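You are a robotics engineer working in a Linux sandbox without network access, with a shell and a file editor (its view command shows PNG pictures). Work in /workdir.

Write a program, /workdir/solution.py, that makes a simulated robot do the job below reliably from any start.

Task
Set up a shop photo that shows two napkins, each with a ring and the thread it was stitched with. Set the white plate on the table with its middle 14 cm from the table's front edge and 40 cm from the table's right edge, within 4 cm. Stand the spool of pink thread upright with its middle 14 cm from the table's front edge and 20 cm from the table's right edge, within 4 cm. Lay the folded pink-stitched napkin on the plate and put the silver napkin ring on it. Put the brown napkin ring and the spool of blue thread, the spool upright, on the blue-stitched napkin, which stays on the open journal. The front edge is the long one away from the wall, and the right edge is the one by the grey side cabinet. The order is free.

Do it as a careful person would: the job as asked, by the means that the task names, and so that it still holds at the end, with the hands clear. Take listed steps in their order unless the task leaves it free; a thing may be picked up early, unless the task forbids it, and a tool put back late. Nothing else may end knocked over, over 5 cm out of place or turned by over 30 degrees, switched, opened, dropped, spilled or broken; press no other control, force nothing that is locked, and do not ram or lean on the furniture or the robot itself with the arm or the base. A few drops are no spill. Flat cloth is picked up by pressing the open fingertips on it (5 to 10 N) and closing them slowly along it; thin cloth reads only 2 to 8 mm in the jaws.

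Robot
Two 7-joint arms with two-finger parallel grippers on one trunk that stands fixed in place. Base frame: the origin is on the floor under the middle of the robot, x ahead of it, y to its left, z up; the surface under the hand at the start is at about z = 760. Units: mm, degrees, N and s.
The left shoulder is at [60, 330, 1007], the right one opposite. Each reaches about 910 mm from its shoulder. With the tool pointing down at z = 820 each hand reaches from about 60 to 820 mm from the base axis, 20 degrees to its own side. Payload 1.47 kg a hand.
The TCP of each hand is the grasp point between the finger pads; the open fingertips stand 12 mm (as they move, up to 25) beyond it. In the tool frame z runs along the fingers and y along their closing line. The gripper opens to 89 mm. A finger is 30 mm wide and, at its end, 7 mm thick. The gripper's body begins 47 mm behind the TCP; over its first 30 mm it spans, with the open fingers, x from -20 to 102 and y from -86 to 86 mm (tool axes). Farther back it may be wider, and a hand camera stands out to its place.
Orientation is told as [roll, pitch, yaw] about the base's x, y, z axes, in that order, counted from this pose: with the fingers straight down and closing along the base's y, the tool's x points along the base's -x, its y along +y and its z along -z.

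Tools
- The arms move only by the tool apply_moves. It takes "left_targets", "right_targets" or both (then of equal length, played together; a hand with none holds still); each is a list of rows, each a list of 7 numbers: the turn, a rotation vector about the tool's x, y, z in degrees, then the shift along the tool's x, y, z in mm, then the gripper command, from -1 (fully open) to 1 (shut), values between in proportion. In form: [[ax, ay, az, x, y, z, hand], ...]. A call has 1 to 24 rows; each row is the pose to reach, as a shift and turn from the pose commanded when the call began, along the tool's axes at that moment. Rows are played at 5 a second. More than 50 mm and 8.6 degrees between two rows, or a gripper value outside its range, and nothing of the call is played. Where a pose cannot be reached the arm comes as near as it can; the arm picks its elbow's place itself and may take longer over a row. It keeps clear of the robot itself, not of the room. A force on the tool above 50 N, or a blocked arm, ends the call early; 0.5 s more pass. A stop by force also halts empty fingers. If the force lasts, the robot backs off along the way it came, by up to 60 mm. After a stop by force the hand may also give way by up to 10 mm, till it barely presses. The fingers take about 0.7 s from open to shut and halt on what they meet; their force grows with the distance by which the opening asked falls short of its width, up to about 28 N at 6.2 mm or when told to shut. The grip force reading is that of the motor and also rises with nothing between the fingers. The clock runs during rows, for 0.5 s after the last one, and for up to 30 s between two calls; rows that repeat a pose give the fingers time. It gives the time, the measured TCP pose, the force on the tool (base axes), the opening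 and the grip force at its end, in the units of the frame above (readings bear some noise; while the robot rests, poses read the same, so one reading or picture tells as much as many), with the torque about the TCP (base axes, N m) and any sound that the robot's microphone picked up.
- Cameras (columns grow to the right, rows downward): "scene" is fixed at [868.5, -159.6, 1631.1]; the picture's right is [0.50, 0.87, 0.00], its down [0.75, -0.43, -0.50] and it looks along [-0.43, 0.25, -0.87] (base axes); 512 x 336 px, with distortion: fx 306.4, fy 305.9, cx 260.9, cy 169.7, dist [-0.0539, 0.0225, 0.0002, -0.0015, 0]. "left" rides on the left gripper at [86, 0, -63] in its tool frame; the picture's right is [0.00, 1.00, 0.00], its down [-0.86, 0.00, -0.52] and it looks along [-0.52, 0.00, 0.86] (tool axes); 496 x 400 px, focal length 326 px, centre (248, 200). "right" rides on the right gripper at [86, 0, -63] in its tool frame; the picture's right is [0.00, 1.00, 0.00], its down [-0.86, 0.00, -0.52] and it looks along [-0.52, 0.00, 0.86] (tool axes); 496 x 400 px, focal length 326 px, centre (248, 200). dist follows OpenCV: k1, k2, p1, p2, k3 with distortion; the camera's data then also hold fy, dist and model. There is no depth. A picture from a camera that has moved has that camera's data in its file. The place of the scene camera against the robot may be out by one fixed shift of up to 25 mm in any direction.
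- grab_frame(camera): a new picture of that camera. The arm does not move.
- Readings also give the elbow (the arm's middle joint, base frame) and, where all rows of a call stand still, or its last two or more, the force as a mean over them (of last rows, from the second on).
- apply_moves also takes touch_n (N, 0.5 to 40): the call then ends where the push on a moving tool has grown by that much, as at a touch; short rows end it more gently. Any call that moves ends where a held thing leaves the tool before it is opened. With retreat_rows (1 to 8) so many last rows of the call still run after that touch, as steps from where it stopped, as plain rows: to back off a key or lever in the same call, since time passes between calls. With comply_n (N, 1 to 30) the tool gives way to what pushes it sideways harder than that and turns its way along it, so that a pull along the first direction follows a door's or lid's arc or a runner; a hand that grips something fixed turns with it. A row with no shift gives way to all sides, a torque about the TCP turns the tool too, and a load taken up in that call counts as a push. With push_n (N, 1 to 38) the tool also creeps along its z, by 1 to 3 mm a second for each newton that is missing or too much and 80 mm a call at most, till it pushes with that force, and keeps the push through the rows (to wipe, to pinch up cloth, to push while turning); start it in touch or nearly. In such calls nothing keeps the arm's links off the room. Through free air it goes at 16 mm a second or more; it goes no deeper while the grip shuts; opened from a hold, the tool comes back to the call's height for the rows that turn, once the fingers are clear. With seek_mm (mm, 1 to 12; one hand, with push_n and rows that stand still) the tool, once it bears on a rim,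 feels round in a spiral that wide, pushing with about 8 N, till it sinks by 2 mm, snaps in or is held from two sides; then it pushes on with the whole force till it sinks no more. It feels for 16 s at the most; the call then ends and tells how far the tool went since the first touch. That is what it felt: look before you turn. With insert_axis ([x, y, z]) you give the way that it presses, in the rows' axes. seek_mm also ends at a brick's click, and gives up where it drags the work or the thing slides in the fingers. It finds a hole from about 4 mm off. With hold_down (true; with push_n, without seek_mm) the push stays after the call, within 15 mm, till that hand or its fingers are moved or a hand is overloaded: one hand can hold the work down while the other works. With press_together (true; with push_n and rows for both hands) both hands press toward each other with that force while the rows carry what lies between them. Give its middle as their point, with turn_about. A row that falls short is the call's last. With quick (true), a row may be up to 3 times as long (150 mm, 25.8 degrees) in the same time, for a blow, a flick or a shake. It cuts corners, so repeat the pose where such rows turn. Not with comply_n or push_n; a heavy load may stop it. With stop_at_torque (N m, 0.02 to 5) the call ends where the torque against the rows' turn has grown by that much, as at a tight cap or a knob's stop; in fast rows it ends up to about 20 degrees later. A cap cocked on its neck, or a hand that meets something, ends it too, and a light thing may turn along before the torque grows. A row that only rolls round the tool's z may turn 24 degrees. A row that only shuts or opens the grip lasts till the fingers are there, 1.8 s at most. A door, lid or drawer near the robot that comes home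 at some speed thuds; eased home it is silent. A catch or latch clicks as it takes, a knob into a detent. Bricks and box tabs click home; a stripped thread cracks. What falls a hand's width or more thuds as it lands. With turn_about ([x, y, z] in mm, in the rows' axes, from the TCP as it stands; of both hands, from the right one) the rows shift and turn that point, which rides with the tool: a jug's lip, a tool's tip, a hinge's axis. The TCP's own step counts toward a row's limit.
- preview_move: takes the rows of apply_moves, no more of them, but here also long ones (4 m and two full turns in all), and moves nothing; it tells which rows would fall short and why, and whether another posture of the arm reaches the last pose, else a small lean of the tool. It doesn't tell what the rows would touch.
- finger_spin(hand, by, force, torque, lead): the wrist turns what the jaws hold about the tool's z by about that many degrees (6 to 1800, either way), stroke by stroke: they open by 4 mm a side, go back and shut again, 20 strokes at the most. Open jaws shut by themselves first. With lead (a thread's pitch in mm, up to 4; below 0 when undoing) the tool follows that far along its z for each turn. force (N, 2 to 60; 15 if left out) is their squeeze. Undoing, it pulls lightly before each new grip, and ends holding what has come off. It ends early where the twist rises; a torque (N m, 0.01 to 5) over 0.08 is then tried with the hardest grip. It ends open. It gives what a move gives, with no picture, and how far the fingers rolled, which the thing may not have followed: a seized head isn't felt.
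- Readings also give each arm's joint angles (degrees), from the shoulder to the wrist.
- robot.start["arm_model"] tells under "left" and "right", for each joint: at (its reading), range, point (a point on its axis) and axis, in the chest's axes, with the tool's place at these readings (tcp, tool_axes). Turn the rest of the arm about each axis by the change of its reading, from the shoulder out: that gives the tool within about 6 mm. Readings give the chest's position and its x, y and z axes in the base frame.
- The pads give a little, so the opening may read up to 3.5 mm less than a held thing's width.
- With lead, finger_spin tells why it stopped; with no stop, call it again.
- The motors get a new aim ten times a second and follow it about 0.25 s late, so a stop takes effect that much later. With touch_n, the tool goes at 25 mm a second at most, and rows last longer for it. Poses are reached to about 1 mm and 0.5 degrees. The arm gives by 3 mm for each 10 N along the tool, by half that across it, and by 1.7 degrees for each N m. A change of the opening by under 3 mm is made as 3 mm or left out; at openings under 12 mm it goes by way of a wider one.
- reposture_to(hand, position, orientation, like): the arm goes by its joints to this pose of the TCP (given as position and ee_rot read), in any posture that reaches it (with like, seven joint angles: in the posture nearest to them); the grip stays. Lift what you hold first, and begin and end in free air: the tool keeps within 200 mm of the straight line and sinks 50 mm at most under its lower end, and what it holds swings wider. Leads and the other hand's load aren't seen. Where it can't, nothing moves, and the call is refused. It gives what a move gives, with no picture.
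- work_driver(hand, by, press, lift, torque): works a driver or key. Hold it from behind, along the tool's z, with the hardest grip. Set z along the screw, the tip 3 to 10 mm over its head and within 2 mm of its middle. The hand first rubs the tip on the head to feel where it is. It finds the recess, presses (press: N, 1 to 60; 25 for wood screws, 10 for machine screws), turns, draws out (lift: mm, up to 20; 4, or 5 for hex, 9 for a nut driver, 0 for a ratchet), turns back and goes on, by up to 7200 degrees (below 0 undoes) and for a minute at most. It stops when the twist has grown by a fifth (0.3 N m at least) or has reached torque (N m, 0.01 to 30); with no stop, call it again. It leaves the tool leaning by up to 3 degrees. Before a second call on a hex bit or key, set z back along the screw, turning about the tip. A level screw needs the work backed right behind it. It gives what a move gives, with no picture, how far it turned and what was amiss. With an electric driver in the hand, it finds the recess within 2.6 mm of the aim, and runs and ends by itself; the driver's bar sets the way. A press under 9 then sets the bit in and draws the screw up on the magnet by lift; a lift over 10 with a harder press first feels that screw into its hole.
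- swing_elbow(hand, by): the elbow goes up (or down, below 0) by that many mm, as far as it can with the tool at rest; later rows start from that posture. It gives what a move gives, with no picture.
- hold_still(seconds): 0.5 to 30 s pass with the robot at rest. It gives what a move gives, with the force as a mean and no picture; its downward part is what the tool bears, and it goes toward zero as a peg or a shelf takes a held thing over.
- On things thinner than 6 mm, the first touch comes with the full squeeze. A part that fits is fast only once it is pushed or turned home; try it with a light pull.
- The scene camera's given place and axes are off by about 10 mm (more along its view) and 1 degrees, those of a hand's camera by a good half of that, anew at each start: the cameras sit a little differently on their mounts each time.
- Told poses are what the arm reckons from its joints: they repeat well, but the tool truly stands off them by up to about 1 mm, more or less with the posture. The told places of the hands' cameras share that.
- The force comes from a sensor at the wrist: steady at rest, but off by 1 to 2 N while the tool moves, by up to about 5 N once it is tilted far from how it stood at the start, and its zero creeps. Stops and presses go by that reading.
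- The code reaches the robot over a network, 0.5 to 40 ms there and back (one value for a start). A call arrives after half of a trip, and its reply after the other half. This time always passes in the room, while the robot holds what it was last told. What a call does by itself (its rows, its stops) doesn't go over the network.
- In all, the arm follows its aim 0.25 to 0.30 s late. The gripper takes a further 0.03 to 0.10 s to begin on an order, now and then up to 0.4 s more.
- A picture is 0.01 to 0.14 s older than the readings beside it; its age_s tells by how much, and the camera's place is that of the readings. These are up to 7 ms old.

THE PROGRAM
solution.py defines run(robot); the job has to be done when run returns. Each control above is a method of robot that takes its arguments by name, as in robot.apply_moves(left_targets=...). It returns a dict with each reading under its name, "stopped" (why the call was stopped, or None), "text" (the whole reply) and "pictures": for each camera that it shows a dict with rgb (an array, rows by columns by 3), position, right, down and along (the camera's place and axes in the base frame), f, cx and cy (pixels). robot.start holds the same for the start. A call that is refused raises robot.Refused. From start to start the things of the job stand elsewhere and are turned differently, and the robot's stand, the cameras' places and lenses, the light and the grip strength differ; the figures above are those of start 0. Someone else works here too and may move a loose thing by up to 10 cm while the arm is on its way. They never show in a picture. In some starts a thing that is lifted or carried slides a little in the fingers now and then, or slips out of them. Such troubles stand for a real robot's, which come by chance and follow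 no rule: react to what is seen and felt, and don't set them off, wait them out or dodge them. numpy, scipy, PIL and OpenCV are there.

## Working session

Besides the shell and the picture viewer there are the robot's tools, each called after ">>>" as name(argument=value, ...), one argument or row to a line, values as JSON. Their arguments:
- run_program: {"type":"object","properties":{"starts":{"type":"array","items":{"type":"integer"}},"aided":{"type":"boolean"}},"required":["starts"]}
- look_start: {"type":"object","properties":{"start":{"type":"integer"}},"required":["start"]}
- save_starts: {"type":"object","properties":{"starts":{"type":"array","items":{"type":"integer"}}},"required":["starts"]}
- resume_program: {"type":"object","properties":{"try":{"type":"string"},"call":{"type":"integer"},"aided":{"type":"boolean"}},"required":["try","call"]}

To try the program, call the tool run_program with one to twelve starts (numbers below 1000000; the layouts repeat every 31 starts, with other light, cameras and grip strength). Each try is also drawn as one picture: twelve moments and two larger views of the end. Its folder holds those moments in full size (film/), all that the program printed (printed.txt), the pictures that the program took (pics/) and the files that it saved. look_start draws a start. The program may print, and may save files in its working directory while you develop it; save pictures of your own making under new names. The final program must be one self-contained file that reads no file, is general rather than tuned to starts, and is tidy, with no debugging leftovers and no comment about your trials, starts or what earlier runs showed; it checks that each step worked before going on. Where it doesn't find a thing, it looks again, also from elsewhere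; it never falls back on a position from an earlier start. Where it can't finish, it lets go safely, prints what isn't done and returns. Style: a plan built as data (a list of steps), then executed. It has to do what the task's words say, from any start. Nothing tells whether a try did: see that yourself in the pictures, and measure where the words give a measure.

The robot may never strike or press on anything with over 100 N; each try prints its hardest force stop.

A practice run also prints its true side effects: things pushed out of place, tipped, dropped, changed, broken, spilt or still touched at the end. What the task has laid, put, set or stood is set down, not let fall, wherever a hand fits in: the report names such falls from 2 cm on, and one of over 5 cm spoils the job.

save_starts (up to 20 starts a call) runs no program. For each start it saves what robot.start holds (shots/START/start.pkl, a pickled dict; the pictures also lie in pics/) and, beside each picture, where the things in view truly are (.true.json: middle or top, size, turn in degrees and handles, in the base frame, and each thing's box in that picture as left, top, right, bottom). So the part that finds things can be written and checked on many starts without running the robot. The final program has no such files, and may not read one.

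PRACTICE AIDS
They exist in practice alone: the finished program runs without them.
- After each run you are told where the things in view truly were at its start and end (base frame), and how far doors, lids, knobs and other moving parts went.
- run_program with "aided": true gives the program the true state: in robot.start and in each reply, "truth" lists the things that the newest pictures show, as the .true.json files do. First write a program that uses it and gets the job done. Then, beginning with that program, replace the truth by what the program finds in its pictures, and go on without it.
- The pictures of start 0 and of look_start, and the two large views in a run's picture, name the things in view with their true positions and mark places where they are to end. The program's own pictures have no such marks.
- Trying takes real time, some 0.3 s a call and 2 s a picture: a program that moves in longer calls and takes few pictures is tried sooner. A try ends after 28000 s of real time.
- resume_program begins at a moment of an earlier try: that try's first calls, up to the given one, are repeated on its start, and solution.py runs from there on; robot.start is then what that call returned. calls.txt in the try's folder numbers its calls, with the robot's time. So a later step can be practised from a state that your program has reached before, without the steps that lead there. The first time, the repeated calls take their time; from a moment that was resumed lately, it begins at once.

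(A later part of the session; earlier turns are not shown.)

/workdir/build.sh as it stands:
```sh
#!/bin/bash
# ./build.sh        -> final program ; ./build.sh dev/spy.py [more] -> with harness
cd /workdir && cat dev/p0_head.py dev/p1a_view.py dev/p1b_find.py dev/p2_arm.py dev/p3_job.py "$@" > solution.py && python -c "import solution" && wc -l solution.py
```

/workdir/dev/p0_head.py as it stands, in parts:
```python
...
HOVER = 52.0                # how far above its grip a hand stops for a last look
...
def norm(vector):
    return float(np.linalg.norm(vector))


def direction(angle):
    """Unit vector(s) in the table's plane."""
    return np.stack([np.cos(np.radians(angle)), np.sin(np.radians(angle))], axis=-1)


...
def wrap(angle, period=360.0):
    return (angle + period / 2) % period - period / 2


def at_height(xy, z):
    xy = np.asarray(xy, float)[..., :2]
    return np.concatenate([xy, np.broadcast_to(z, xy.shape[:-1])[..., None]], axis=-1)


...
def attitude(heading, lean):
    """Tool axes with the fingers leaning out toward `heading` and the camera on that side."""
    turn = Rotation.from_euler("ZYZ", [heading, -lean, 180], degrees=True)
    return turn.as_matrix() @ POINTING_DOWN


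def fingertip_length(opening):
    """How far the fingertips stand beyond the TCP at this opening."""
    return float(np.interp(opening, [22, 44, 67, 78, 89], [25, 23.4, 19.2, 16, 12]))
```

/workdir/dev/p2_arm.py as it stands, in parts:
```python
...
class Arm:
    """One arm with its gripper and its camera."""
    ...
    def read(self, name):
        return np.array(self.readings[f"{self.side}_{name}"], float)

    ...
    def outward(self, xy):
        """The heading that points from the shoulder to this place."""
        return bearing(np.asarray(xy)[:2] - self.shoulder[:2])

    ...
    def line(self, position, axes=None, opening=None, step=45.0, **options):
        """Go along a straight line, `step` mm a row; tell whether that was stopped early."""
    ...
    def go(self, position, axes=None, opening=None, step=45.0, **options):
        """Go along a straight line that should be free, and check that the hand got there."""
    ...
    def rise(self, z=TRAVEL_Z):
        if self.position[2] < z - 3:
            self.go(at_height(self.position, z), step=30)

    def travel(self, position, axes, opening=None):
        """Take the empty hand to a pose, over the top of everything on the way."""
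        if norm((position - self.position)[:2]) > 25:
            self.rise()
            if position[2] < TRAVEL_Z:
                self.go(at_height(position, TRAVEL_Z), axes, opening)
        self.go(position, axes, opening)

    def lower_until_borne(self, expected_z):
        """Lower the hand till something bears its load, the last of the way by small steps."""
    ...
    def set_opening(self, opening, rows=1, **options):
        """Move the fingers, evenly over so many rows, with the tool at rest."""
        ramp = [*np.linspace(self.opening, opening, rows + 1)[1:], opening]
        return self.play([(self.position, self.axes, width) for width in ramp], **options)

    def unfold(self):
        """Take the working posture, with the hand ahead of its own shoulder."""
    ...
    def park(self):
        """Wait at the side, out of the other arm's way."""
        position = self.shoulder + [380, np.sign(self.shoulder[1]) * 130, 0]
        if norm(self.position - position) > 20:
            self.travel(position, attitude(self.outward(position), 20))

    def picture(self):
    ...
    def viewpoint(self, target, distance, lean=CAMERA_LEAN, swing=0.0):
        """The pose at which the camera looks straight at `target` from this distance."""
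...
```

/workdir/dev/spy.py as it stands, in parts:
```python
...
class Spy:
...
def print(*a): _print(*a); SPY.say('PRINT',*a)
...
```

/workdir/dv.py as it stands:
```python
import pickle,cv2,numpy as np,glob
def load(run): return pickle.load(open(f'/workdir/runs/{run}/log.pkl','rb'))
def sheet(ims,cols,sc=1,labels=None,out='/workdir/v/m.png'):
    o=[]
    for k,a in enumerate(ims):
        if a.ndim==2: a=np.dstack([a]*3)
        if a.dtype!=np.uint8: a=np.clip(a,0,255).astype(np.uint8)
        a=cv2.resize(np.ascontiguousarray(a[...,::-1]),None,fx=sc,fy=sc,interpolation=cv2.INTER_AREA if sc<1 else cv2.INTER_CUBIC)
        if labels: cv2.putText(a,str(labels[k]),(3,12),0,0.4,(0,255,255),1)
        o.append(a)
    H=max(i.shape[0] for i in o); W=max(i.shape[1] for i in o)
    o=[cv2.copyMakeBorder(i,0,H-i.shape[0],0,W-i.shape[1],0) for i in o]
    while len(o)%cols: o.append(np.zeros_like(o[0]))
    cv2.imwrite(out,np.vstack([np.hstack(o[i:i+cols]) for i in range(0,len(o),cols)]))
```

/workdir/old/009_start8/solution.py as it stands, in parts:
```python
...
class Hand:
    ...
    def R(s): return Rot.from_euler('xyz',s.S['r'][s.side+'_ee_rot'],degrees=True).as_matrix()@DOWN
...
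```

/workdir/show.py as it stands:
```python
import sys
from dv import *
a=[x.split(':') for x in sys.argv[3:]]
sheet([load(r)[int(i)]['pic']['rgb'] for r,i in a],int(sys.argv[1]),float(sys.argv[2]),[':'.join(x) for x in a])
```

```bash
cd /workdir && python show.py 4 0.7 017_start14:{0,1,2,11} 017_start15:{0,1,2,11}; grep -h HANG runs/017_*/log.txt;  sed -n 7,30p runs/017_start15/log.txt | cut -c1-110
```

```text
HANG [[15.0, -77.0, -28.0], [3.0, 78.0, -17.0], [-10.0, 67.0, -15.0], [-4.0, -69.0, -14.0], [-5.0, -5.0, -78.0], [-11.0, -8.0, -70.0], [-12.0, -3.0, -65.0], [-14.0, -0.0, -65.0]]
HANG [[22.0, -77.0, -24.0], [0.0, 82.0, -10.0], [-9.0, 74.0, -11.0], [-7.0, -62.0, -9.0], [-6.0, 7.0, -94.0], [-13.0, -1.0, -74.0], [-12.0, 3.0, -66.0], [-17.0, 2.0, -62.0]]
20.4 - left [446.3, 459.7, 774.5] F [-1.6, 0.2, 8.3] w 89.3 0.3  
29.6 - left [446.1, 459.7, 787.2] F [-0.1, 0.2, 7.7] w 6.1 7.5  
32.3 - left [445.0, 460.0, 856.7] F [0.0, 0.0, -0.1] w 4.8 26.5  
33.3 - left [444.7, 460.4, 860.1] F [0.1, 0.1, -0.2] w 4.8 26.9  
38.6 - left [442.9, 145.0, 859.0] F [0.1, 0.0, -0.2] w 4.8 26.8  
40.2 - left [441.7, 91.1, 860.2] F [0.0, 0.0, -0.2] w 4.8 27.3  
pic 0 left -
   TRUE pnap [445.0, 460.0, 762.0] -> [443.0, 92.0, 835.0] None 863.0 0.1
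HANG [[22.0, -77.0, -24.0], [0.0, 82.0, -10.0], [-9.0, 74.0, -11.0], [-7.0, -62.0, -9.0], [-6.0, 7.0, -94.0], 
44.6 - left [442.0, 90.8, 795.2] F [0.1, 0.0, 1.7] w 4.8 27.0 stopped in row 19 (left hand): the force on the 
45.9 - left [442.3, 90.7, 794.0] F [-0.1, 0.3, 4.1] w 4.8 26.8  
50.9 - left [442.4, 90.9, 780.4] F [-0.1, -0.1, 6.0] w 89.0 0.3  
52.3 - left [441.6, 90.8, 847.3] F [-0.1, 0.0, 0.1] w 89.0 0.1  
pic 1 left -
   TRUE pnap [443.0, 92.0, 835.0] -> [439.0, 92.0, 773.0] None 789.0 0.23
53.7 - left [441.6, 90.8, 847.3] F [0.1, 0.0, 0.0] w 45.1 0.1  
56.9 - left [442.1, 90.6, 791.8] F [0.3, -0.2, 1.2] w 45.1 0.6 stopped in row 14 (left hand): the force on the
58.0 - left [442.1, 90.7, 791.5] F [0.4, -0.5, 4.0] w 45.1 0.5  
60.8 - left [442.2, 90.7, 780.4] F [-0.2, 0.7, 4.4] w 89.0 0.2  
62.2 - left [441.3, 91.2, 848.9] F [0.0, -0.1, -0.1] w 89.0 0.0  
pic 2 left -
   TRUE pnap [439.0, 92.0, 773.0] -> [437.0, 92.0, 771.0] None 786.0 0.25
PRINT 0 w 4.8 off -3,1 spread 26 top 789 0.23 | smoothed off -5,1 spread 18 top 786 0.25
63.2 - left [437.3, 91.7, 819.4] F [0.2, -0.2, 0.1] w 89.0 0.1  
```

View /workdir/v/m.png

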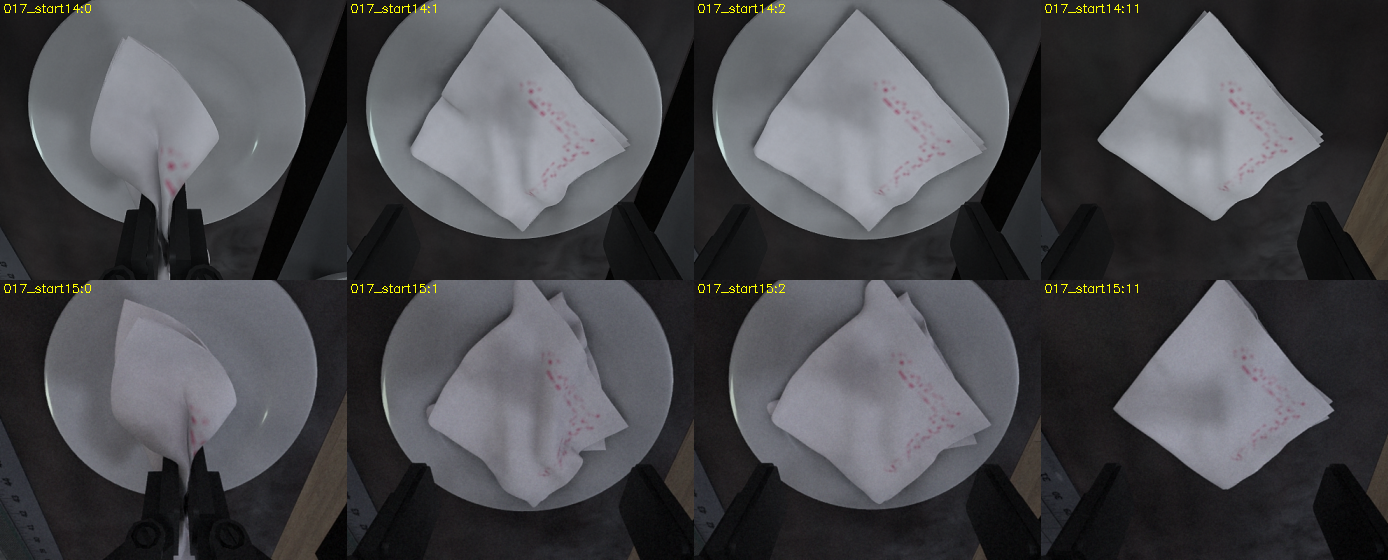

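```bash
cd /workdir && cat > dev/x4.py <<'E'
def run(robot):
    global SPY
    S=SPY=Spy(robot); L=Arm(S,'left'); R=Arm(S,'right'); R.unfold(); L.unfold(); R.park()
    C=lambda i:np.array(S.known[i]['centre'])
    goal=C('plate'); c=C('pnap'); A=attitude(-90,0); p=c; op=89
    L.travel(at_height(p,820),A,op); L.line(at_height(p,760),A,step=4,touch_n=2); L.set_opening(op,3,push_n=7); L.set_opening(0,int(op/5),push_n=7)
    L.go(at_height(p,870),A,step=8); L.go(at_height(goal,870),A,step=14)
    L.line(at_height(L.position,775),A,step=4,touch_n=3); L.set_opening(0,3,push_n=5); L.set_opening(op,int(op/5),push_n=5); L.rise(830)
    L.set_opening(45); L.line(at_height(L.position,775),A,step=5,touch_n=2); L.set_opening(45,2,push_n=5); L.set_opening(op,9,push_n=5); L.rise(850); L.picture(); L.park()
    def st():
        a=C('pnap'); R.picture(); return (C('pnap')-a)[:2].astype(int).tolist(), int(S.known['pnap']['top_z'])
    name='silver'
    for lean,low in ((10,14),(28,7),(10,14),(28,7),(0,16),(28,11),(10,7),(28,7),(10,3)):
        r=C(name); foot=r-[0,0,14]; cos,sin=direction(lean); A=attitude(R.outward(goal),lean)
        P=foot+[0,0,low+9*cos+15*sin]-(fingertip_length(46)-9)*A[:,2]
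        R.travel(P-60*A[:,2],A,66); R.line(P,A,step=5,touch_n=3); s0=st(); R.set_opening(42,3); R.set_opening(0); s1=st(); g=P[2]-foot[2]
        R.go(at_height(P,810+g),A,step=10); R.go(at_height(P+goal-foot,810+g),A,step=14); s2=st()
        R.lower_until_borne(768+g); s3=st(); R.opening=42; R.set_opening(60,3); s4=st(); R.go(R.position-HOVER*A[:,2],step=12); s5=st()
        print(lean,low,'down',*s0,'shut',*s1,'lift',*s2,'set',*s3,'open',*s4,'away',*s5,'ring',C(name)-goal)
    pickle.dump(S.log,open('log.pkl','wb'))
E
./build.sh dev/spy.py dev/x4.py
```

```text
1115 solution.py
```

>>> run_program(
  starts=[14],
  aided=true,
)

```text
start 14: the program crashed; ended at 115 s after 61 calls; force stops 0; side effects: none; picture: runs/018_start14/film.png
truly, at the start (base frame, mm): white plate middle [318.0, 33.0, 768.0], turned 2.0 degrees; table front strip top [345.0, 580.0, 760.0], turned -90.0 degrees; thread spool middle [546.0, -158.0, 783.0], turned -91.0 degrees; thread spool middle [762.0, -137.0, 783.0], turned -139.0 degrees; blue stitched napkin middle [766.0, 93.0, 785.0], its own corners [[850.0, 68.0, 783.0], [848.0, 74.0, 785.0], [844.0, 71.0, 786.0], [845.0, 69.0, 786.0]], 27% lying open; napkin ring middle [392.0, -130.0, 774.0], turned 156.0 degrees; pink stitched napkin middle [345.0, 460.0, 762.0], its own corners [[258.0, 460.0, 761.0], [261.0, 455.0, 762.0], [263.0, 458.0, 763.0], [262.0, 461.0, 763.0]], 27% lying open; napkin ring middle [307.0, -144.0, 774.0], turned -138.0 degrees; right clip lever middle [564.0, 20.0, 788.0], turned to -1.3 degrees (shut -29.0, open 20.0); binder clip middle [552.0, 11.0, 780.0], turned -52.0 degrees; left clip lever middle [562.0, 398.0, 788.0], turned to -1.4 degrees (shut -29.0,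 open 20.0)
truly, at the end (base frame, mm): white plate middle [318.0, 33.0, 768.0], turned 2.0 degrees; table front strip top [345.0, 580.0, 760.0], turned -90.0 degrees; thread spool middle [546.0, -158.0, 783.0], turned -91.0 degrees; thread spool middle [762.0, -137.0, 783.0], turned -139.0 degrees; blue stitched napkin middle [766.0, 93.0, 785.0], its own corners [[850.0, 68.0, 783.0], [848.0, 74.0, 785.0], [844.0, 71.0, 786.0], [845.0, 69.0, 786.0]], 27% lying open; napkin ring middle [392.0, -130.0, 774.0], turned 156.0 degrees; pink stitched napkin middle [348.0, 33.0, 774.0], its own corners [[371.0, 68.0, 768.0], [259.0, 25.0, 767.0], [263.0, 29.0, 767.0], [259.0, 31.0, 768.0]], 25% lying open; napkin ring middle [330.0, -100.0, 774.0], turned -139.0 degrees; left clip lever middle [562.0, 398.0, 788.0], turned to -1.4 degrees (shut -29.0, open 20.0); binder clip middle [549.0, 406.0, 780.0], turned -123.0 degrees; binder clip middle [552.0, 11.0, 780.0], turned -52.0 degrees; right clip lever middle [564.0, 20.0, 788.0], turned to -1.3 degrees (shut -29.0, open 20.0); ink pencil middle [687.0, 516.0, 768.0], turned -90.0 degrees; ink pencil middle [689.0, 527.0, 768.0], turned -90.0 degrees; napkin box lid middle [700.0, 343.0, 808.0], turned to -0.0 degrees (shut 0.0, open 150.0); ink pencil middle [690.0, 538.0, 768.0], turned -90.0 degrees
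truly, parts that move: right clip lever turns from -29 (shut) to 20 (open) degrees: -1.3 at the start, -1.3 to -1.3 on the way, -1.3 at the end; left clip lever turns from -29 (shut) to 20 (open) degrees: -1.4 at the start, -1.4 to -1.4 on the way, -1.4 at the end; napkin box lid turns from 0 (shut) to 150 (open) degrees: -0 at the start, -0 to -0 on the way, -0 at the end; journal cover turns from 180 (shut) to 0 (open) degrees: -0 at the start, -0 to -0 on the way, -0 at the end
10 14 down [0, 0] 795 shut [0, 0] 795 lift [0, 0] 795 set [0, 0] 794 open [-4, 1] 793 away [0, 0] 793 ring [  12. -133.    6.]
Traceback (most recent call last):
  File "solution.py", line 1111, in run
    R.travel(P-60*A[:,2],A,66); R.line(P,A,step=5,touch_n=3); s0=st(); R.set_opening(42,3); R.set_opening(0); s1=st(); g=P[2]-foot[2]
    ~~~~~~~~^^^^^^^^^^^^^^^^^^
  File "solution.py", line 557, in travel
    self.go(position, axes, opening)
    ~~~~~~~^^^^^^^^^^^^^^^^^^^^^^^^^
  File "solution.py", line 545, in go
    raise Setback(f"the {self.side} hand fell short of its aim")
<run_path>.Setback: the right hand fell short of its aim
```

```bash
cd /workdir && sed -n 5,48p runs/018_start14/log.txt | cut -c1-130; sed -n 6,12p runs/017_start14/log.txt | cut -c1-130; python show.py 4 0.7 018_start14:{0,1,2,3}
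```

```text
15.8 - left [345.8, 460.7, 819.8] F [0.3, -0.4, 0.0] w 88.8 0.1  
19.1 - left [345.4, 459.9, 775.5] F [0.1, -0.3, 2.0] w 88.8 0.2 stopped in row 13 (left hand): the force on the tool changed by as
20.4 - left [345.0, 460.0, 775.0] F [0.0, -0.3, 6.3] w 89.2 0.1  
29.6 - left [344.9, 459.2, 787.7] F [-0.8, 0.4, 7.8] w 6.5 6.3  
32.6 - left [344.8, 460.7, 867.7] F [0.2, 0.1, -0.2] w 5.5 5.3  
38.0 - left [324.2, 143.4, 868.6] F [0.1, 0.2, 0.3] w 5.5 4.6  
40.4 - left [317.2, 33.3, 869.8] F [0.0, -0.2, 0.1] w 5.5 4.9  
45.1 - left [317.4, 32.7, 795.8] F [0.1, -0.1, 1.6] w 6.0 5.3 stopped in row 21 (left hand): the force on the tool changed by as m
46.5 - left [317.7, 32.2, 794.1] F [0.0, 0.4, 4.3] w 6.0 5.1  
53.5 - left [317.2, 32.2, 781.2] F [0.1, 0.6, 3.7] w 89.2 0.2  
54.7 - left [316.8, 33.1, 828.7] F [0.2, -0.1, -0.1] w 88.8 0.1  
56.1 - left [317.0, 33.0, 829.0] F [0.2, -0.2, 0.0] w 44.9 0.0  
58.5 - left [317.5, 32.3, 792.6] F [0.3, -0.1, 1.4] w 44.9 0.4 stopped in row 9 (left hand): the force on the tool changed by as m
59.7 - left [317.6, 32.2, 792.1] F [-0.2, 0.5, 5.2] w 44.9 0.4  
63.9 - left [317.8, 32.2, 780.3] F [0.2, 0.1, 6.5] w 89.2 1.1  
65.3 - left [316.9, 32.9, 847.7] F [0.3, -0.1, 0.3] w 88.8 0.1  
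pic 0 left -
   TRUE pnap [345.0, 460.0, 762.0] -> [352.0, 32.0, 774.0] None 795.0 0.25
66.5 - left [317.6, 33.2, 895.5] F [0.3, 0.1, 0.4] w 88.8 0.0  
70.3 - left [438.5, 460.2, 1006.2] F [0.4, -0.2, 0.3] w 88.8 0.1  
73.1 - right [298.9, -153.0, 894.7] F [-0.1, -0.2, 0.0] w 66.0 0.1  
74.1 - right [299.9, -154.9, 858.9] F [-0.4, 0.2, 0.1] w 66.0 0.1  
77.5 - right [305.5, -145.6, 799.5] F [-0.1, 0.1, -0.1] w 66.0 0.2  
pic 1 right -
   TRUE silver [307.0, -144.0, 774.0] -> [330.0, -100.0, 774.0] 0 None None
79.5 - right [305.5, -145.6, 799.6] F [-0.2, 0.1, 0.0] w 42.0 0.1  
80.9 - right [305.5, -145.6, 799.6] F [-0.2, 0.2, 0.0] w 0.0 22.9  
pic 2 right -
82.7 - right [305.6, -145.9, 849.0] F [0.1, -0.1, 0.1] w 0.0 22.9  
86.1 - right [317.5, 30.6, 849.4] F [0.1, 0.2, -0.1] w 0.0 22.5  
pic 3 right -
89.4 - right [317.0, 30.9, 814.3] F [-0.2, 0.2, 0.4] w 0.0 22.5  
90.3 - right [317.9, 31.3, 813.4] F [-0.3, -0.1, 0.4] w 0.0 22.8  
91.3 - right [317.0, 30.1, 812.1] F [0.1, 0.3, 0.3] w 0.0 22.8  
92.3 - right [318.1, 30.1, 810.4] F [-0.2, 0.2, 0.0] w 0.0 22.5  
93.3 - right [317.0, 30.9, 809.4] F [0.0, 0.3, 0.0] w 0.0 23.0  
94.3 - right [318.3, 31.0, 808.2] F [-0.1, 0.3, 0.1] w 0.0 22.8  
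95.3 - right [316.9, 30.2, 807.1] F [-0.2, 0.2, 0.0] w 0.0 22.9  
96.3 - right [317.9, 31.2, 806.1] F [-0.2, 0.2, 0.0] w 0.0 22.7  
97.3 - right [316.4, 29.8, 804.8] F [0.0, 0.4, 0.0] w 0.0 23.1  
98.3 - right [317.8, 31.4, 803.6] F [-0.4, 0.3, 0.0] w 0.0 22.8  
99.3 - right [318.0, 30.1, 802.5] F [-0.3, 0.2, 0.2] w 0.0 22.5  
100.3 - right [317.2, 31.1, 800.5] F [-0.2, 0.0, 0.1] w 0.0 23.0  
101.3 - right [318.4, 30.2, 799.5] F [-0.2, 0.2, 0.0] w 0.0 23.3  
19.2 - left [345.6, 460.0, 775.5] F [0.2, -0.3, 1.9] w 88.8 0.3 stopped in row 14 (left hand): the force on the tool changed by as
20.6 - left [345.7, 459.9, 775.1] F [-0.7, -0.2, 6.0] w 88.8 0.2  
32.4 - left [345.3, 459.9, 787.8] F [-0.5, 0.2, 5.9] w 6.5 5.4  
35.2 - left [345.3, 460.4, 857.5] F [0.5, 0.0, -0.2] w 5.5 3.9  
40.6 - left [323.6, 143.3, 858.3] F [0.2, -0.1, 0.4] w 5.5 3.8  
43.0 - left [318.1, 33.3, 859.6] F [0.0, 0.0, 0.1] w 5.5 4.2  
pic 0 left -Traceback (most recent call last):
  File "/workdir/show.py", line 4, in <module>
    sheet([load(r)[int(i)]['pic']['rgb'] for r,i in a],int(sys.argv[1]),float(sys.argv[2]),[':'.join(x) for x in a])
           ~~~~^^^
  File "/workdir/dv.py", line 2, in load
    def load(run): return pickle.load(open(f'/workdir/runs/{run}/log.pkl','rb'))
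                                      ~~~~^^^^^^^^^^^^^^^^^^^^^^^^^^^^^^^^^^^^^
FileNotFoundError: [Errno 2] No such file or directory: '/workdir/runs/018_start14/log.pkl'
```

View /workdir/v/m.png

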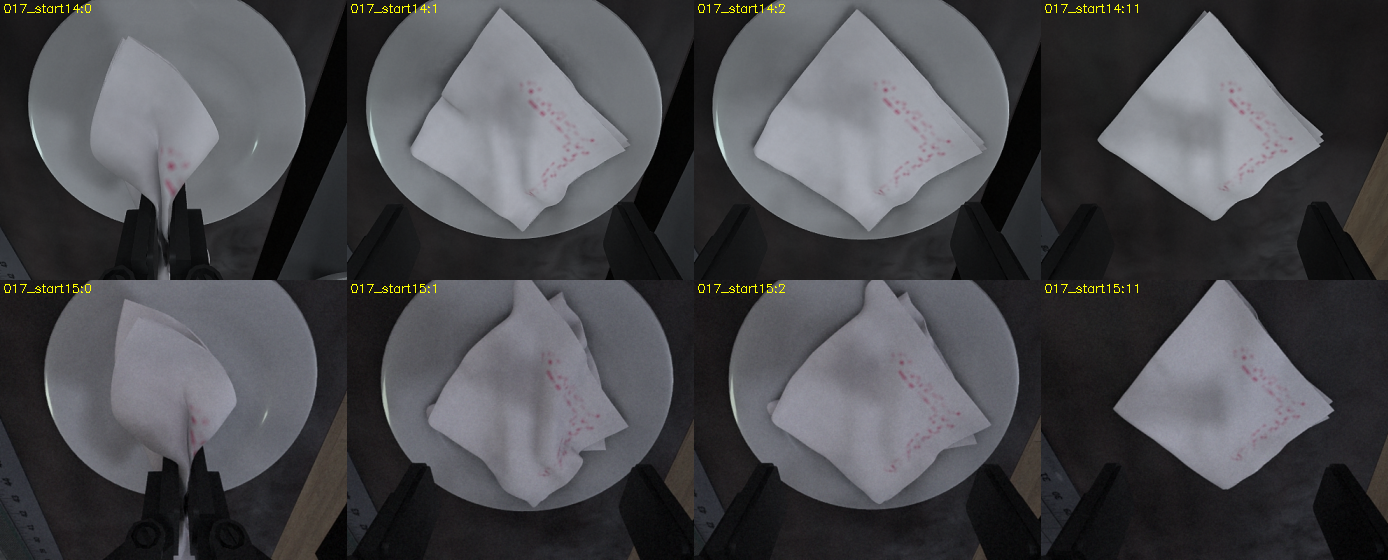

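```bash
cd /workdir && cat > dev/x3.py <<'E'
def run(robot):
    global SPY
    S=SPY=Spy(robot)
    try: trial(S)
    except Exception: print('EXC',traceback.format_exc()[-400:])
    pickle.dump(S.log,open('log.pkl','wb'))
def trial(S):
    L=Arm(S,'left'); R=Arm(S,'right'); R.unfold(); L.unfold()
    C=lambda i:np.array(S.known[i]['centre'])
    def state():
        L.picture(); n=S.known['pnap']; c=np.array(n['own_corners']); o=C('pnap')-goal
        return f"off {o[0]:.0f},{o[1]:.0f} spread {max(norm(a-b) for a in c for b in c):.0f} top {n['top_z']:.0f} {n['lies_open']}"
    home=C('pnap'); H=-90; t=C('plate')+[0,0,25]
    R.travel(*R.viewpoint(t,290,85,85-R.outward(t)))
    for k,goal in enumerate((C('plate'),home)*2):
        c=C('pnap'); corners=np.array(S.known['pnap']['corners'])
        ang=np.angle(np.sum(np.exp(4j*np.arctan2(*(corners-c)[:,1::-1].T))),deg=True)/4
        A=attitude(H+wrap(ang-H,90),0); op=89; d=at_height(direction(wrap(ang,90)),0); p=c+OFF*d
        L.travel(at_height(p,820),A,op); L.line(at_height(p,760),A,step=4,touch_n=2); L.set_opening(op,3,push_n=7); L.set_opening(0,int(op/5),push_n=7)
        L.go(at_height(p,885),A,step=8); W=L.width; g=goal+OFF*d
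        L.go(at_height(g-45*d,885),A,step=14); L.picture(); n=S.known['pnap']
        hang=(np.array(n['own_corners'])-L.position)[:,[0,2]].round().astype(int).tolist()
        for back,z in ((45,105),(30,90),(15,75),(0,60),(0,45)):
            L.line(g-back*d+[0,0,z],A,step=4)
            if k%2==0: R.picture()
        L.line(at_height(L.position,775),A,step=4,touch_n=3); L.set_opening(0,3,push_n=5)
        if k%2==0: R.picture()
        L.set_opening(op,int(op/5),push_n=5); L.rise(850)
        a=state()
        L.set_opening(45); L.line(at_height(L.position,775),A,step=5,touch_n=2); L.set_opening(45,2,push_n=5); L.set_opening(op,9,push_n=5); L.rise(850)
        print(k,'w',W,hang,a,'| smoothed',state())
OFF=8
E
./build.sh dev/spy.py dev/x3.py
```

```text
1127 solution.py
```

>>> run_program(
  starts=[18],
  aided=true,
)

```text
start 18: the program ran to its end; ended at 249 s after 118 calls; force stops 0; side effects: none; picture: runs/019_start18/film.png
truly, at the start (base frame, mm): white plate middle [445.0, 118.0, 768.0], turned -90.0 degrees; table front strip top [445.0, 580.0, 760.0], turned -90.0 degrees; thread spool middle [664.0, -157.0, 783.0], turned -5.0 degrees; thread spool middle [872.0, -169.0, 783.0], turned -136.0 degrees; blue stitched napkin middle [866.0, 93.0, 785.0], its own corners [[950.0, 68.0, 783.0], [948.0, 74.0, 785.0], [944.0, 71.0, 786.0], [945.0, 69.0, 786.0]], 27% lying open; napkin ring middle [533.0, -62.0, 774.0], turned -102.0 degrees; pink stitched napkin middle [445.0, 460.0, 762.0], its own corners [[358.0, 460.0, 761.0], [361.0, 455.0, 762.0], [363.0, 458.0, 763.0], [362.0, 461.0, 763.0]], 27% lying open; napkin ring middle [415.0, -130.0, 774.0], turned 112.0 degrees; right clip lever middle [664.0, 20.0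, 788.0], turned to -1.3 degrees (shut -29.0, open 20.0); binder clip middle [652.0, 11.0, 780.0], turned -52.0 degrees; left clip lever middle [662.0, 398.0, 788.0], turned to -1.4 degrees (shut -29.0, open 20.0); binder clip middle [649.0, 406.0, 780.0], turned -123.0 degrees; napkin box lid middle [800.0, 343.0, 808.0], turned to -0.0 degrees (shut 0.0, open 150.0)
truly, at the end (base frame, mm): white plate middle [445.0, 118.0, 768.0], turned -90.0 degrees; table front strip top [445.0, 580.0, 760.0], turned -90.0 degrees; thread spool middle [664.0, -157.0, 783.0], turned -5.0 degrees; thread spool middle [872.0, -169.0, 783.0], turned -136.0 degrees; blue stitched napkin middle [866.0, 93.0, 785.0], its own corners [[950.0, 68.0, 783.0], [948.0, 74.0, 785.0], [944.0, 71.0, 786.0], [945.0, 69.0, 786.0]], 27% lying open; napkin ring middle [533.0, -62.0, 774.0], turned -102.0 degrees; pink stitched napkin middle [457.0, 462.0, 769.0], its own corners [[457.0, 468.0, 778.0], [380.0, 455.0, 764.0], [382.0, 460.0, 764.0], [378.0, 464.0, 761.0]], 24% lying open; napkin ring middle [415.0, -130.0, 774.0], turned 112.0 degrees; binder clip middle [649.0, 406.0, 780.0], turned -123.0 degrees; left clip lever middle [662.0, 398.0, 788.0], turned to -1.4 degrees (shut -29.0, open 20.0); binder clip middle [652.0, 11.0, 780.0], turned -52.0 degrees; right clip lever middle [664.0, 20.0, 788.0], turned to -1.3 degrees (shut -29.0, open 20.0); ink pencil middle [787.0, 516.0, 768.0], turned -90.0 degrees; ink pencil middle [789.0, 527.0, 768.0], turned -90.0 degrees; ink pencil middle [790.0, 538.0, 768.0], turned -90.0 degrees; ink pencil middle [787.0, 548.0, 768.0], turned -90.0 degrees
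truly, parts that move: right clip lever turns from -29 (shut) to 20 (open) degrees: -1.3 at the start, -1.3 to -1.3 on the way, -1.3 at the end; left clip lever turns from -29 (shut) to 20 (open) degrees: -1.4 at the start, -1.4 to -1.4 on the way, -1.4 at the end; napkin box lid turns from 0 (shut) to 150 (open) degrees: -0 at the start, -0 to -0 on the way, -0 at the end; journal cover turns from 180 (shut) to 0 (open) degrees: -0 at the start, -0 to -0 on the way, -0 at the end
0 w 3.6 [[12, -84], [1, -82], [1, -74], [-8, -74]] off 16,0 spread 104 top 792 0.23 | smoothed off 29,1 spread 117 top 794 0.25
1 w 4.4 [[-1, -28], [-20, -91], [-17, -87], [-18, -90]] off -3,-1 spread 94 top 787 0.24 | smoothed off 12,2 spread 88 top 784 0.24
2 w 4.8 [[0, -4], [-13, -76], [-15, -70], [-15, -72]] off 5,2 spread 72 top 799 0.21 | smoothed off 11,0 spread 78 top 788 0.23
3 w 5.5 [[-1, 6], [-17, -72], [-15, -68], [-16, -70]] off 8,2 spread 72 top 796 0.19 | smoothed off 12,2 spread 81 top 784 0.24
```

```bash
cd /workdir && python - <<'E'
from dv import *
L=load('019_start18')
ims=[L[0]['pic']['rgb'][100:340,98:398]]+[e['pic']['rgb'][40:280,98:398] for e in L[1:7]]+[cv2.resize(L[7]['pic']['rgb'],(300,240))]
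sheet(ims,4,1.3,[str(i) for i in range(len(ims))])
E
```

```text
(no output)
```

View /workdir/v/m.png

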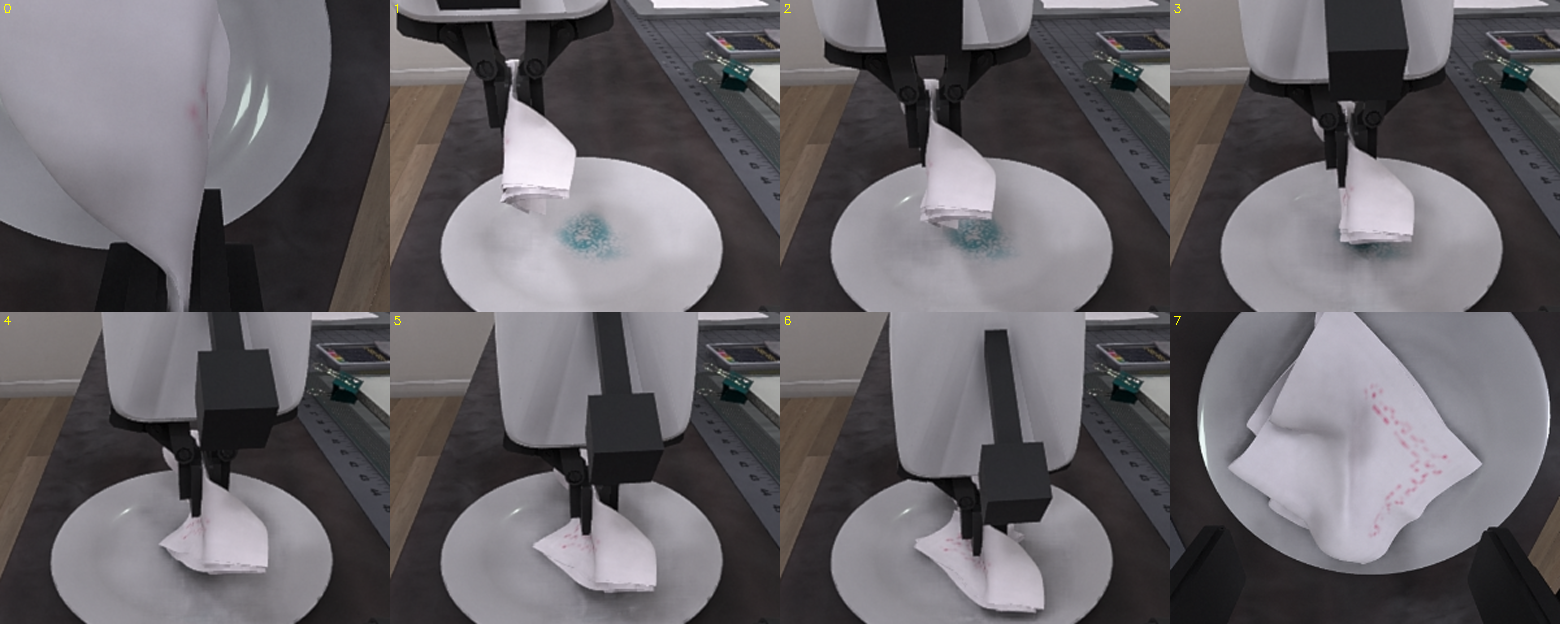

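```bash
cd /workdir && python - <<'E'
s=open('dev/x3.py').read()
s=s.replace("OFF=8","OFF=-15").replace("g-45*d","g+36*d").replace("((45,105),(30,90),(15,75),(0,60),(0,45))","((-36,90),(-24,78),(-12,64),(0,50))").replace("if k%2==0: R.picture()","if k==0: R.picture()").replace("(C('plate'),home)*2","(C('plate'),home)*3")
open('dev/x3.py','w').write(s)
E
./build.sh dev/spy.py dev/x3.py
```

```text
1127 solution.py
```

>>> run_program(
  starts=[18,19],
  aided=true,
)

```text
start 18: the program ran to its end; ended at 132 s after 38 calls; force stops 0; side effects: napkin pink is still touched; picture: runs/020_start18/film.png
truly, at the start (base frame, mm): white plate middle [445.0, 118.0, 768.0], turned -90.0 degrees; table front strip top [445.0, 580.0, 760.0], turned -90.0 degrees; thread spool middle [664.0, -157.0, 783.0], turned -5.0 degrees; thread spool middle [872.0, -169.0, 783.0], turned -136.0 degrees; blue stitched napkin middle [866.0, 93.0, 785.0], its own corners [[950.0, 68.0, 783.0], [948.0, 74.0, 785.0], [944.0, 71.0, 786.0], [945.0, 69.0, 786.0]], 27% lying open; napkin ring middle [533.0, -62.0, 774.0], turned -102.0 degrees; pink stitched napkin middle [445.0, 460.0, 762.0], its own corners [[358.0, 460.0, 761.0], [361.0, 455.0, 762.0], [363.0, 458.0, 763.0], [362.0, 461.0, 763.0]], 27% lying open; napkin ring middle [415.0, -130.0, 774.0], turned 112.0 degrees; right clip lever middle [664.0, 20.0, 788.0], turned to -1.3 degrees (shut -29.0, open 20.0); binder clip middle [652.0, 11.0, 780.0], turned -52.0 degrees; left clip lever middle [662.0, 398.0, 788.0], turned to -1.4 degrees (shut -29.0, open 20.0); binder clip middle [649.0, 406.0, 780.0], turned -123.0 degrees; napkin box lid middle [800.0, 343.0, 808.0], turned to -0.0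 degrees (shut 0.0, open 150.0)
truly, at the end (base frame, mm): white plate middle [445.0, 118.0, 768.0], turned -90.0 degrees; table front strip top [445.0, 580.0, 760.0], turned -90.0 degrees; thread spool middle [664.0, -157.0, 783.0], turned -5.0 degrees; thread spool middle [872.0, -169.0, 783.0], turned -136.0 degrees; blue stitched napkin middle [866.0, 93.0, 785.0], its own corners [[950.0, 68.0, 783.0], [948.0, 74.0, 785.0], [944.0, 71.0, 786.0], [945.0, 69.0, 786.0]], 27% lying open; napkin ring middle [533.0, -62.0, 774.0], turned -102.0 degrees; pink stitched napkin middle [417.0, 118.0, 776.0], its own corners [[383.0, 118.0, 766.0], [383.0, 112.0, 767.0], [385.0, 116.0, 767.0], [379.0, 118.0, 771.0]], 17% lying open; napkin ring middle [415.0, -130.0, 774.0], turned 112.0 degrees; binder clip middle [652.0, 11.0, 780.0], turned -52.0 degrees; right clip lever middle [664.0, 20.0, 788.0], turned to -1.3 degrees (shut -29.0, open 20.0); binder clip middle [649.0, 406.0, 780.0], turned -123.0 degrees; left clip lever middle [662.0, 398.0, 788.0], turned to -1.4 degrees (shut -29.0, open 20.0); art journal middle [819.0, 116.0, 775.0], turned -90.0 degrees; stained plastic board middle [827.0, 79.0, 767.0], turned -90.0 degrees
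truly, parts that move: right clip lever turns from -29 (shut) to 20 (open) degrees: -1.3 at the start, -1.3 to -1.3 on the way, -1.3 at the end; left clip lever turns from -29 (shut) to 20 (open) degrees: -1.4 at the start, -1.4 to -1.4 on the way, -1.4 at the end; napkin box lid turns from 0 (shut) to 150 (open) degrees: -0 at the start, -0 to -0 on the way, -0 at the end; journal cover turns from 180 (shut) to 0 (open) degrees: -0 at the start, -0 to -0 on the way, -0 at the end
0 w 4.0 [[-4, -59], [-8, -54], [-8, -49], [-16, -45]] off -10,1 spread 6 top 785 0.24 | smoothed off -22,0 spread 10 top 792 0.26
EXC ne 1066, in apply_moves
    r=s.last=s.r.apply_moves(**k); h='left' if 'left_targets' in k else 'right'
             ~~~~~~~~~~~~~~~^^^^^
           ~~~~~~~~~~~~^^
Refused: the controller broke the call off; the robot may have moved

start 19: the program ran to its end; ended at 13 s after 4 calls; force stops 0; side effects: none; picture: runs/020_start19/film.png
truly, at the start (base frame, mm): white plate middle [338.0, 107.0, 768.0], turned 19.0 degrees; thread spool middle [553.0, -175.0, 783.0], turned -79.0 degrees; thread spool middle [621.0, -149.0, 783.0], turned 85.0 degrees; blue stitched napkin middle [766.0, 93.0, 785.0], its own corners [[850.0, 68.0, 783.0], [848.0, 74.0, 785.0], [844.0, 71.0, 786.0], [845.0, 69.0, 786.0]], 27% lying open; napkin ring middle [462.0, -106.0, 774.0], turned -3.0 degrees; pink stitched napkin middle [345.0, 460.0, 762.0], its own corners [[258.0, 460.0, 761.0], [261.0, 455.0, 762.0], [263.0, 458.0, 763.0], [262.0, 461.0, 763.0]], 27% lying open; napkin ring middle [336.0, -76.0, 774.0], turned 75.0 degrees; left clip lever middle [562.0, 398.0, 788.0], turned to -1.4 degrees (shut -29.0, open 20.0); right clip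 lever middle [564.0, 20.0, 788.0], turned to -1.3 degrees (shut -29.0, open 20.0); binder clip middle [549.0, 406.0, 780.0], turned -123.0 degrees; binder clip middle [552.0, 11.0, 780.0], turned -52.0 degrees; napkin box lid middle [700.0, 343.0, 808.0], turned to -0.0 degrees (shut 0.0, open 150.0); clear napkin box middle [704.0, 344.0, 795.0], turned -76.0 degrees; red stitched napkin middle [704.0, 345.0, 786.0], its own corners [[630.0, 389.0, 786.0], [630.0, 386.0, 786.0], [634.0, 387.0, 788.0], [634.0, 390.0, 788.0]], 27% lying open; art journal middle [719.0, 116.0, 775.0], turned -90.0 degrees; journal cover middle [720.0, 325.0, 776.0], turned to -0.0 degrees (shut 180.0, open 0.0)
truly, at the end (base frame, mm): white plate middle [338.0, 107.0, 768.0], turned 19.0 degrees; thread spool middle [553.0, -175.0, 783.0], turned -79.0 degrees; thread spool middle [621.0, -149.0, 783.0], turned 85.0 degrees; blue stitched napkin middle [766.0, 93.0, 785.0], its own corners [[850.0, 68.0, 783.0], [848.0, 74.0, 785.0], [844.0, 71.0, 786.0], [845.0, 69.0, 786.0]], 27% lying open; napkin ring middle [462.0, -106.0, 774.0], turned -3.0 degrees; pink stitched napkin middle [345.0, 460.0, 762.0], its own corners [[258.0, 460.0, 761.0], [261.0, 455.0, 762.0], [263.0, 458.0, 763.0], [262.0, 461.0, 763.0]], 27% lying open; napkin ring middle [336.0, -76.0, 774.0], turned 75.0 degrees; left clip lever middle [562.0, 398.0, 788.0], turned to -1.4 degrees (shut -29.0, open 20.0); binder clip middle [549.0, 406.0, 780.0], turned -123.0 degrees; napkin box lid middle [700.0, 343.0, 808.0], turned to -0.0 degrees (shut 0.0, open 150.0); right clip lever middle [564.0, 20.0, 788.0], turned to -1.3 degrees (shut -29.0, open 20.0); binder clip middle [552.0, 11.0, 780.0], turned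 -52.0 degrees; red stitched napkin middle [704.0, 345.0, 786.0], its own corners [[630.0, 389.0, 786.0], [630.0, 386.0, 786.0], [634.0, 387.0, 788.0], [634.0, 390.0, 788.0]], 27% lying open; clear napkin box middle [704.0, 344.0, 795.0], turned -76.0 degrees; journal cover middle [720.0, 325.0, 776.0], turned to -0.0 degrees (shut 180.0, open 0.0); frosted plastic board middle [719.0, 359.0, 767.0], turned -90.0 degrees
truly, parts that move: left clip lever turns from -29 (shut) to 20 (open) degrees: -1.4 at the start, -1.4 to -1.4 on the way, -1.4 at the end; right clip lever turns from -29 (shut) to 20 (open) degrees: -1.3 at the start, -1.3 to -1.3 on the way, -1.3 at the end; napkin box lid turns from 0 (shut) to 150 (open) degrees: -0 at the start, -0 to -0 on the way, -0 at the end; journal cover turns from 180 (shut) to 0 (open) degrees: -0 at the start, -0 to -0 on the way, -0 at the end
EXC t(t,290,85,85-R.outward(t)))
    ~~~~~~~~^^^^^^^^^^^^^^^^^^^^^^^^^^^^^^^^^^^^^^^^
  File "solution.py", line 556, in travel
    self.go(at_height(position, TRAVEL_Z), axes, opening)
    ~~~~~~~^^^^^^^^^^^^^^^^^^^^^^^^^^^^^^^^^^^^^^^^^^^^^^
  File "solution.py", line 545, in go
    raise Setback(f"the {self.side} hand fell short of its aim")
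<run_path>.Setback: the right hand fell short of its aim
```

```bash
cd /workdir && tail -42 runs/020_start18/log.txt | head -34 | cut -c1-130; tail -3 runs/020_start18/calls.txt; python - <<'E'
from dv import *
L=load('020_start18')
ims=[L[0]['pic']['rgb'][100:340,98:398]]+[e['pic']['rgb'][40:280,98:398] for e in L[1:6]]+[cv2.resize(e['pic']['rgb'],(300,240)) for e in L[6:8]]
sheet(ims,4,1.3,[str(i) for i in range(len(ims))])
E
```

```text
   TRUE pnap [445.0, 460.0, 762.0] -> [469.0, 118.0, 857.0] None 893.0 0.11
46.5 - left [465.4, 118.2, 857.6] F [-0.1, -0.1, -0.1] w 4.0 28.3  
pic 1 right -
   TRUE pnap [469.0, 118.0, 857.0] -> [468.0, 118.0, 830.0] None 866.0 0.11
48.3 - left [454.3, 118.8, 847.0] F [-0.1, 0.0, -0.4] w 4.0 28.3  
pic 2 right -
   TRUE pnap [468.0, 118.0, 830.0] -> [457.0, 118.0, 819.0] None 855.0 0.11
50.1 - left [441.6, 117.8, 831.4] F [-0.2, 0.3, -0.1] w 4.0 28.8  
pic 3 right -
   TRUE pnap [457.0, 118.0, 819.0] -> [445.0, 118.0, 804.0] None 839.0 0.11
51.9 - left [430.7, 117.8, 817.7] F [0.1, 0.2, 0.0] w 4.0 28.2  
pic 4 right -
   TRUE pnap [445.0, 118.0, 804.0] -> [435.0, 118.0, 792.0] None 826.0 0.12
54.1 - left [430.6, 118.0, 796.1] F [-0.1, -0.3, 2.0] w 4.0 28.1 stopped in row 8 (left hand): the force on the tool changed by as
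55.4 - left [430.7, 117.7, 795.4] F [-0.3, 0.6, 4.3] w 4.0 28.0  
pic 5 right -
   TRUE pnap [435.0, 118.0, 792.0] -> [437.0, 118.0, 777.0] None 804.0 0.13
60.4 - left [430.8, 117.6, 781.1] F [-0.1, 0.3, 3.5] w 89.7 1.5  
61.8 - left [429.8, 117.3, 848.6] F [-0.2, 0.1, -0.1] w 88.7 0.0  
pic 6 left -
   TRUE pnap [437.0, 118.0, 777.0] -> [435.0, 119.0, 770.0] None 785.0 0.24
63.2 - left [429.9, 117.3, 848.5] F [-0.2, 0.2, -0.2] w 44.8 0.1  
66.5 - left [430.4, 117.4, 791.8] F [-0.3, -0.1, 1.5] w 44.8 0.3 stopped in row 14 (left hand): the force on the tool changed by a
67.6 - left [430.3, 117.5, 791.6] F [0.0, -0.5, 4.7] w 45.2 1.1  
70.4 - left [430.8, 117.0, 781.5] F [0.2, 0.2, 3.0] w 89.1 0.0  
71.7 - left [429.4, 117.3, 849.1] F [-0.1, 0.1, -0.2] w 88.7 0.1  
pic 7 left -
   TRUE pnap [435.0, 119.0, 770.0] -> [423.0, 118.0, 770.0] None 792.0 0.26
PRINT 0 w 4.0 [[-4, -59], [-8, -54], [-8, -49], [-16, -45]] off -10,1 spread 6 top 785 0.24 | smoothed off -22,0 spread 10 top 792
72.7 - left [408.5, 118.1, 819.7] F [-0.3, 0.1, 0.1] w 88.7 0.1  
75.2 - left [408.8, 117.7, 789.5] F [0.3, 0.2, 1.3] w 88.7 0.1 stopped in row 10 (left hand): the force on the tool changed by as 
76.5 - left [409.0, 118.4, 785.5] F [0.4, 0.3, 2.8] w 89.7 0.6  
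PRINT EXC ne 1066, in apply_moves
    r=s.last=s.r.apply_moves(**k); h='left' if 'left_targets' in k else 'right'
35 72.7 s apply_moves
36 75.2 s apply_moves
37 76.5 s apply_moves
```

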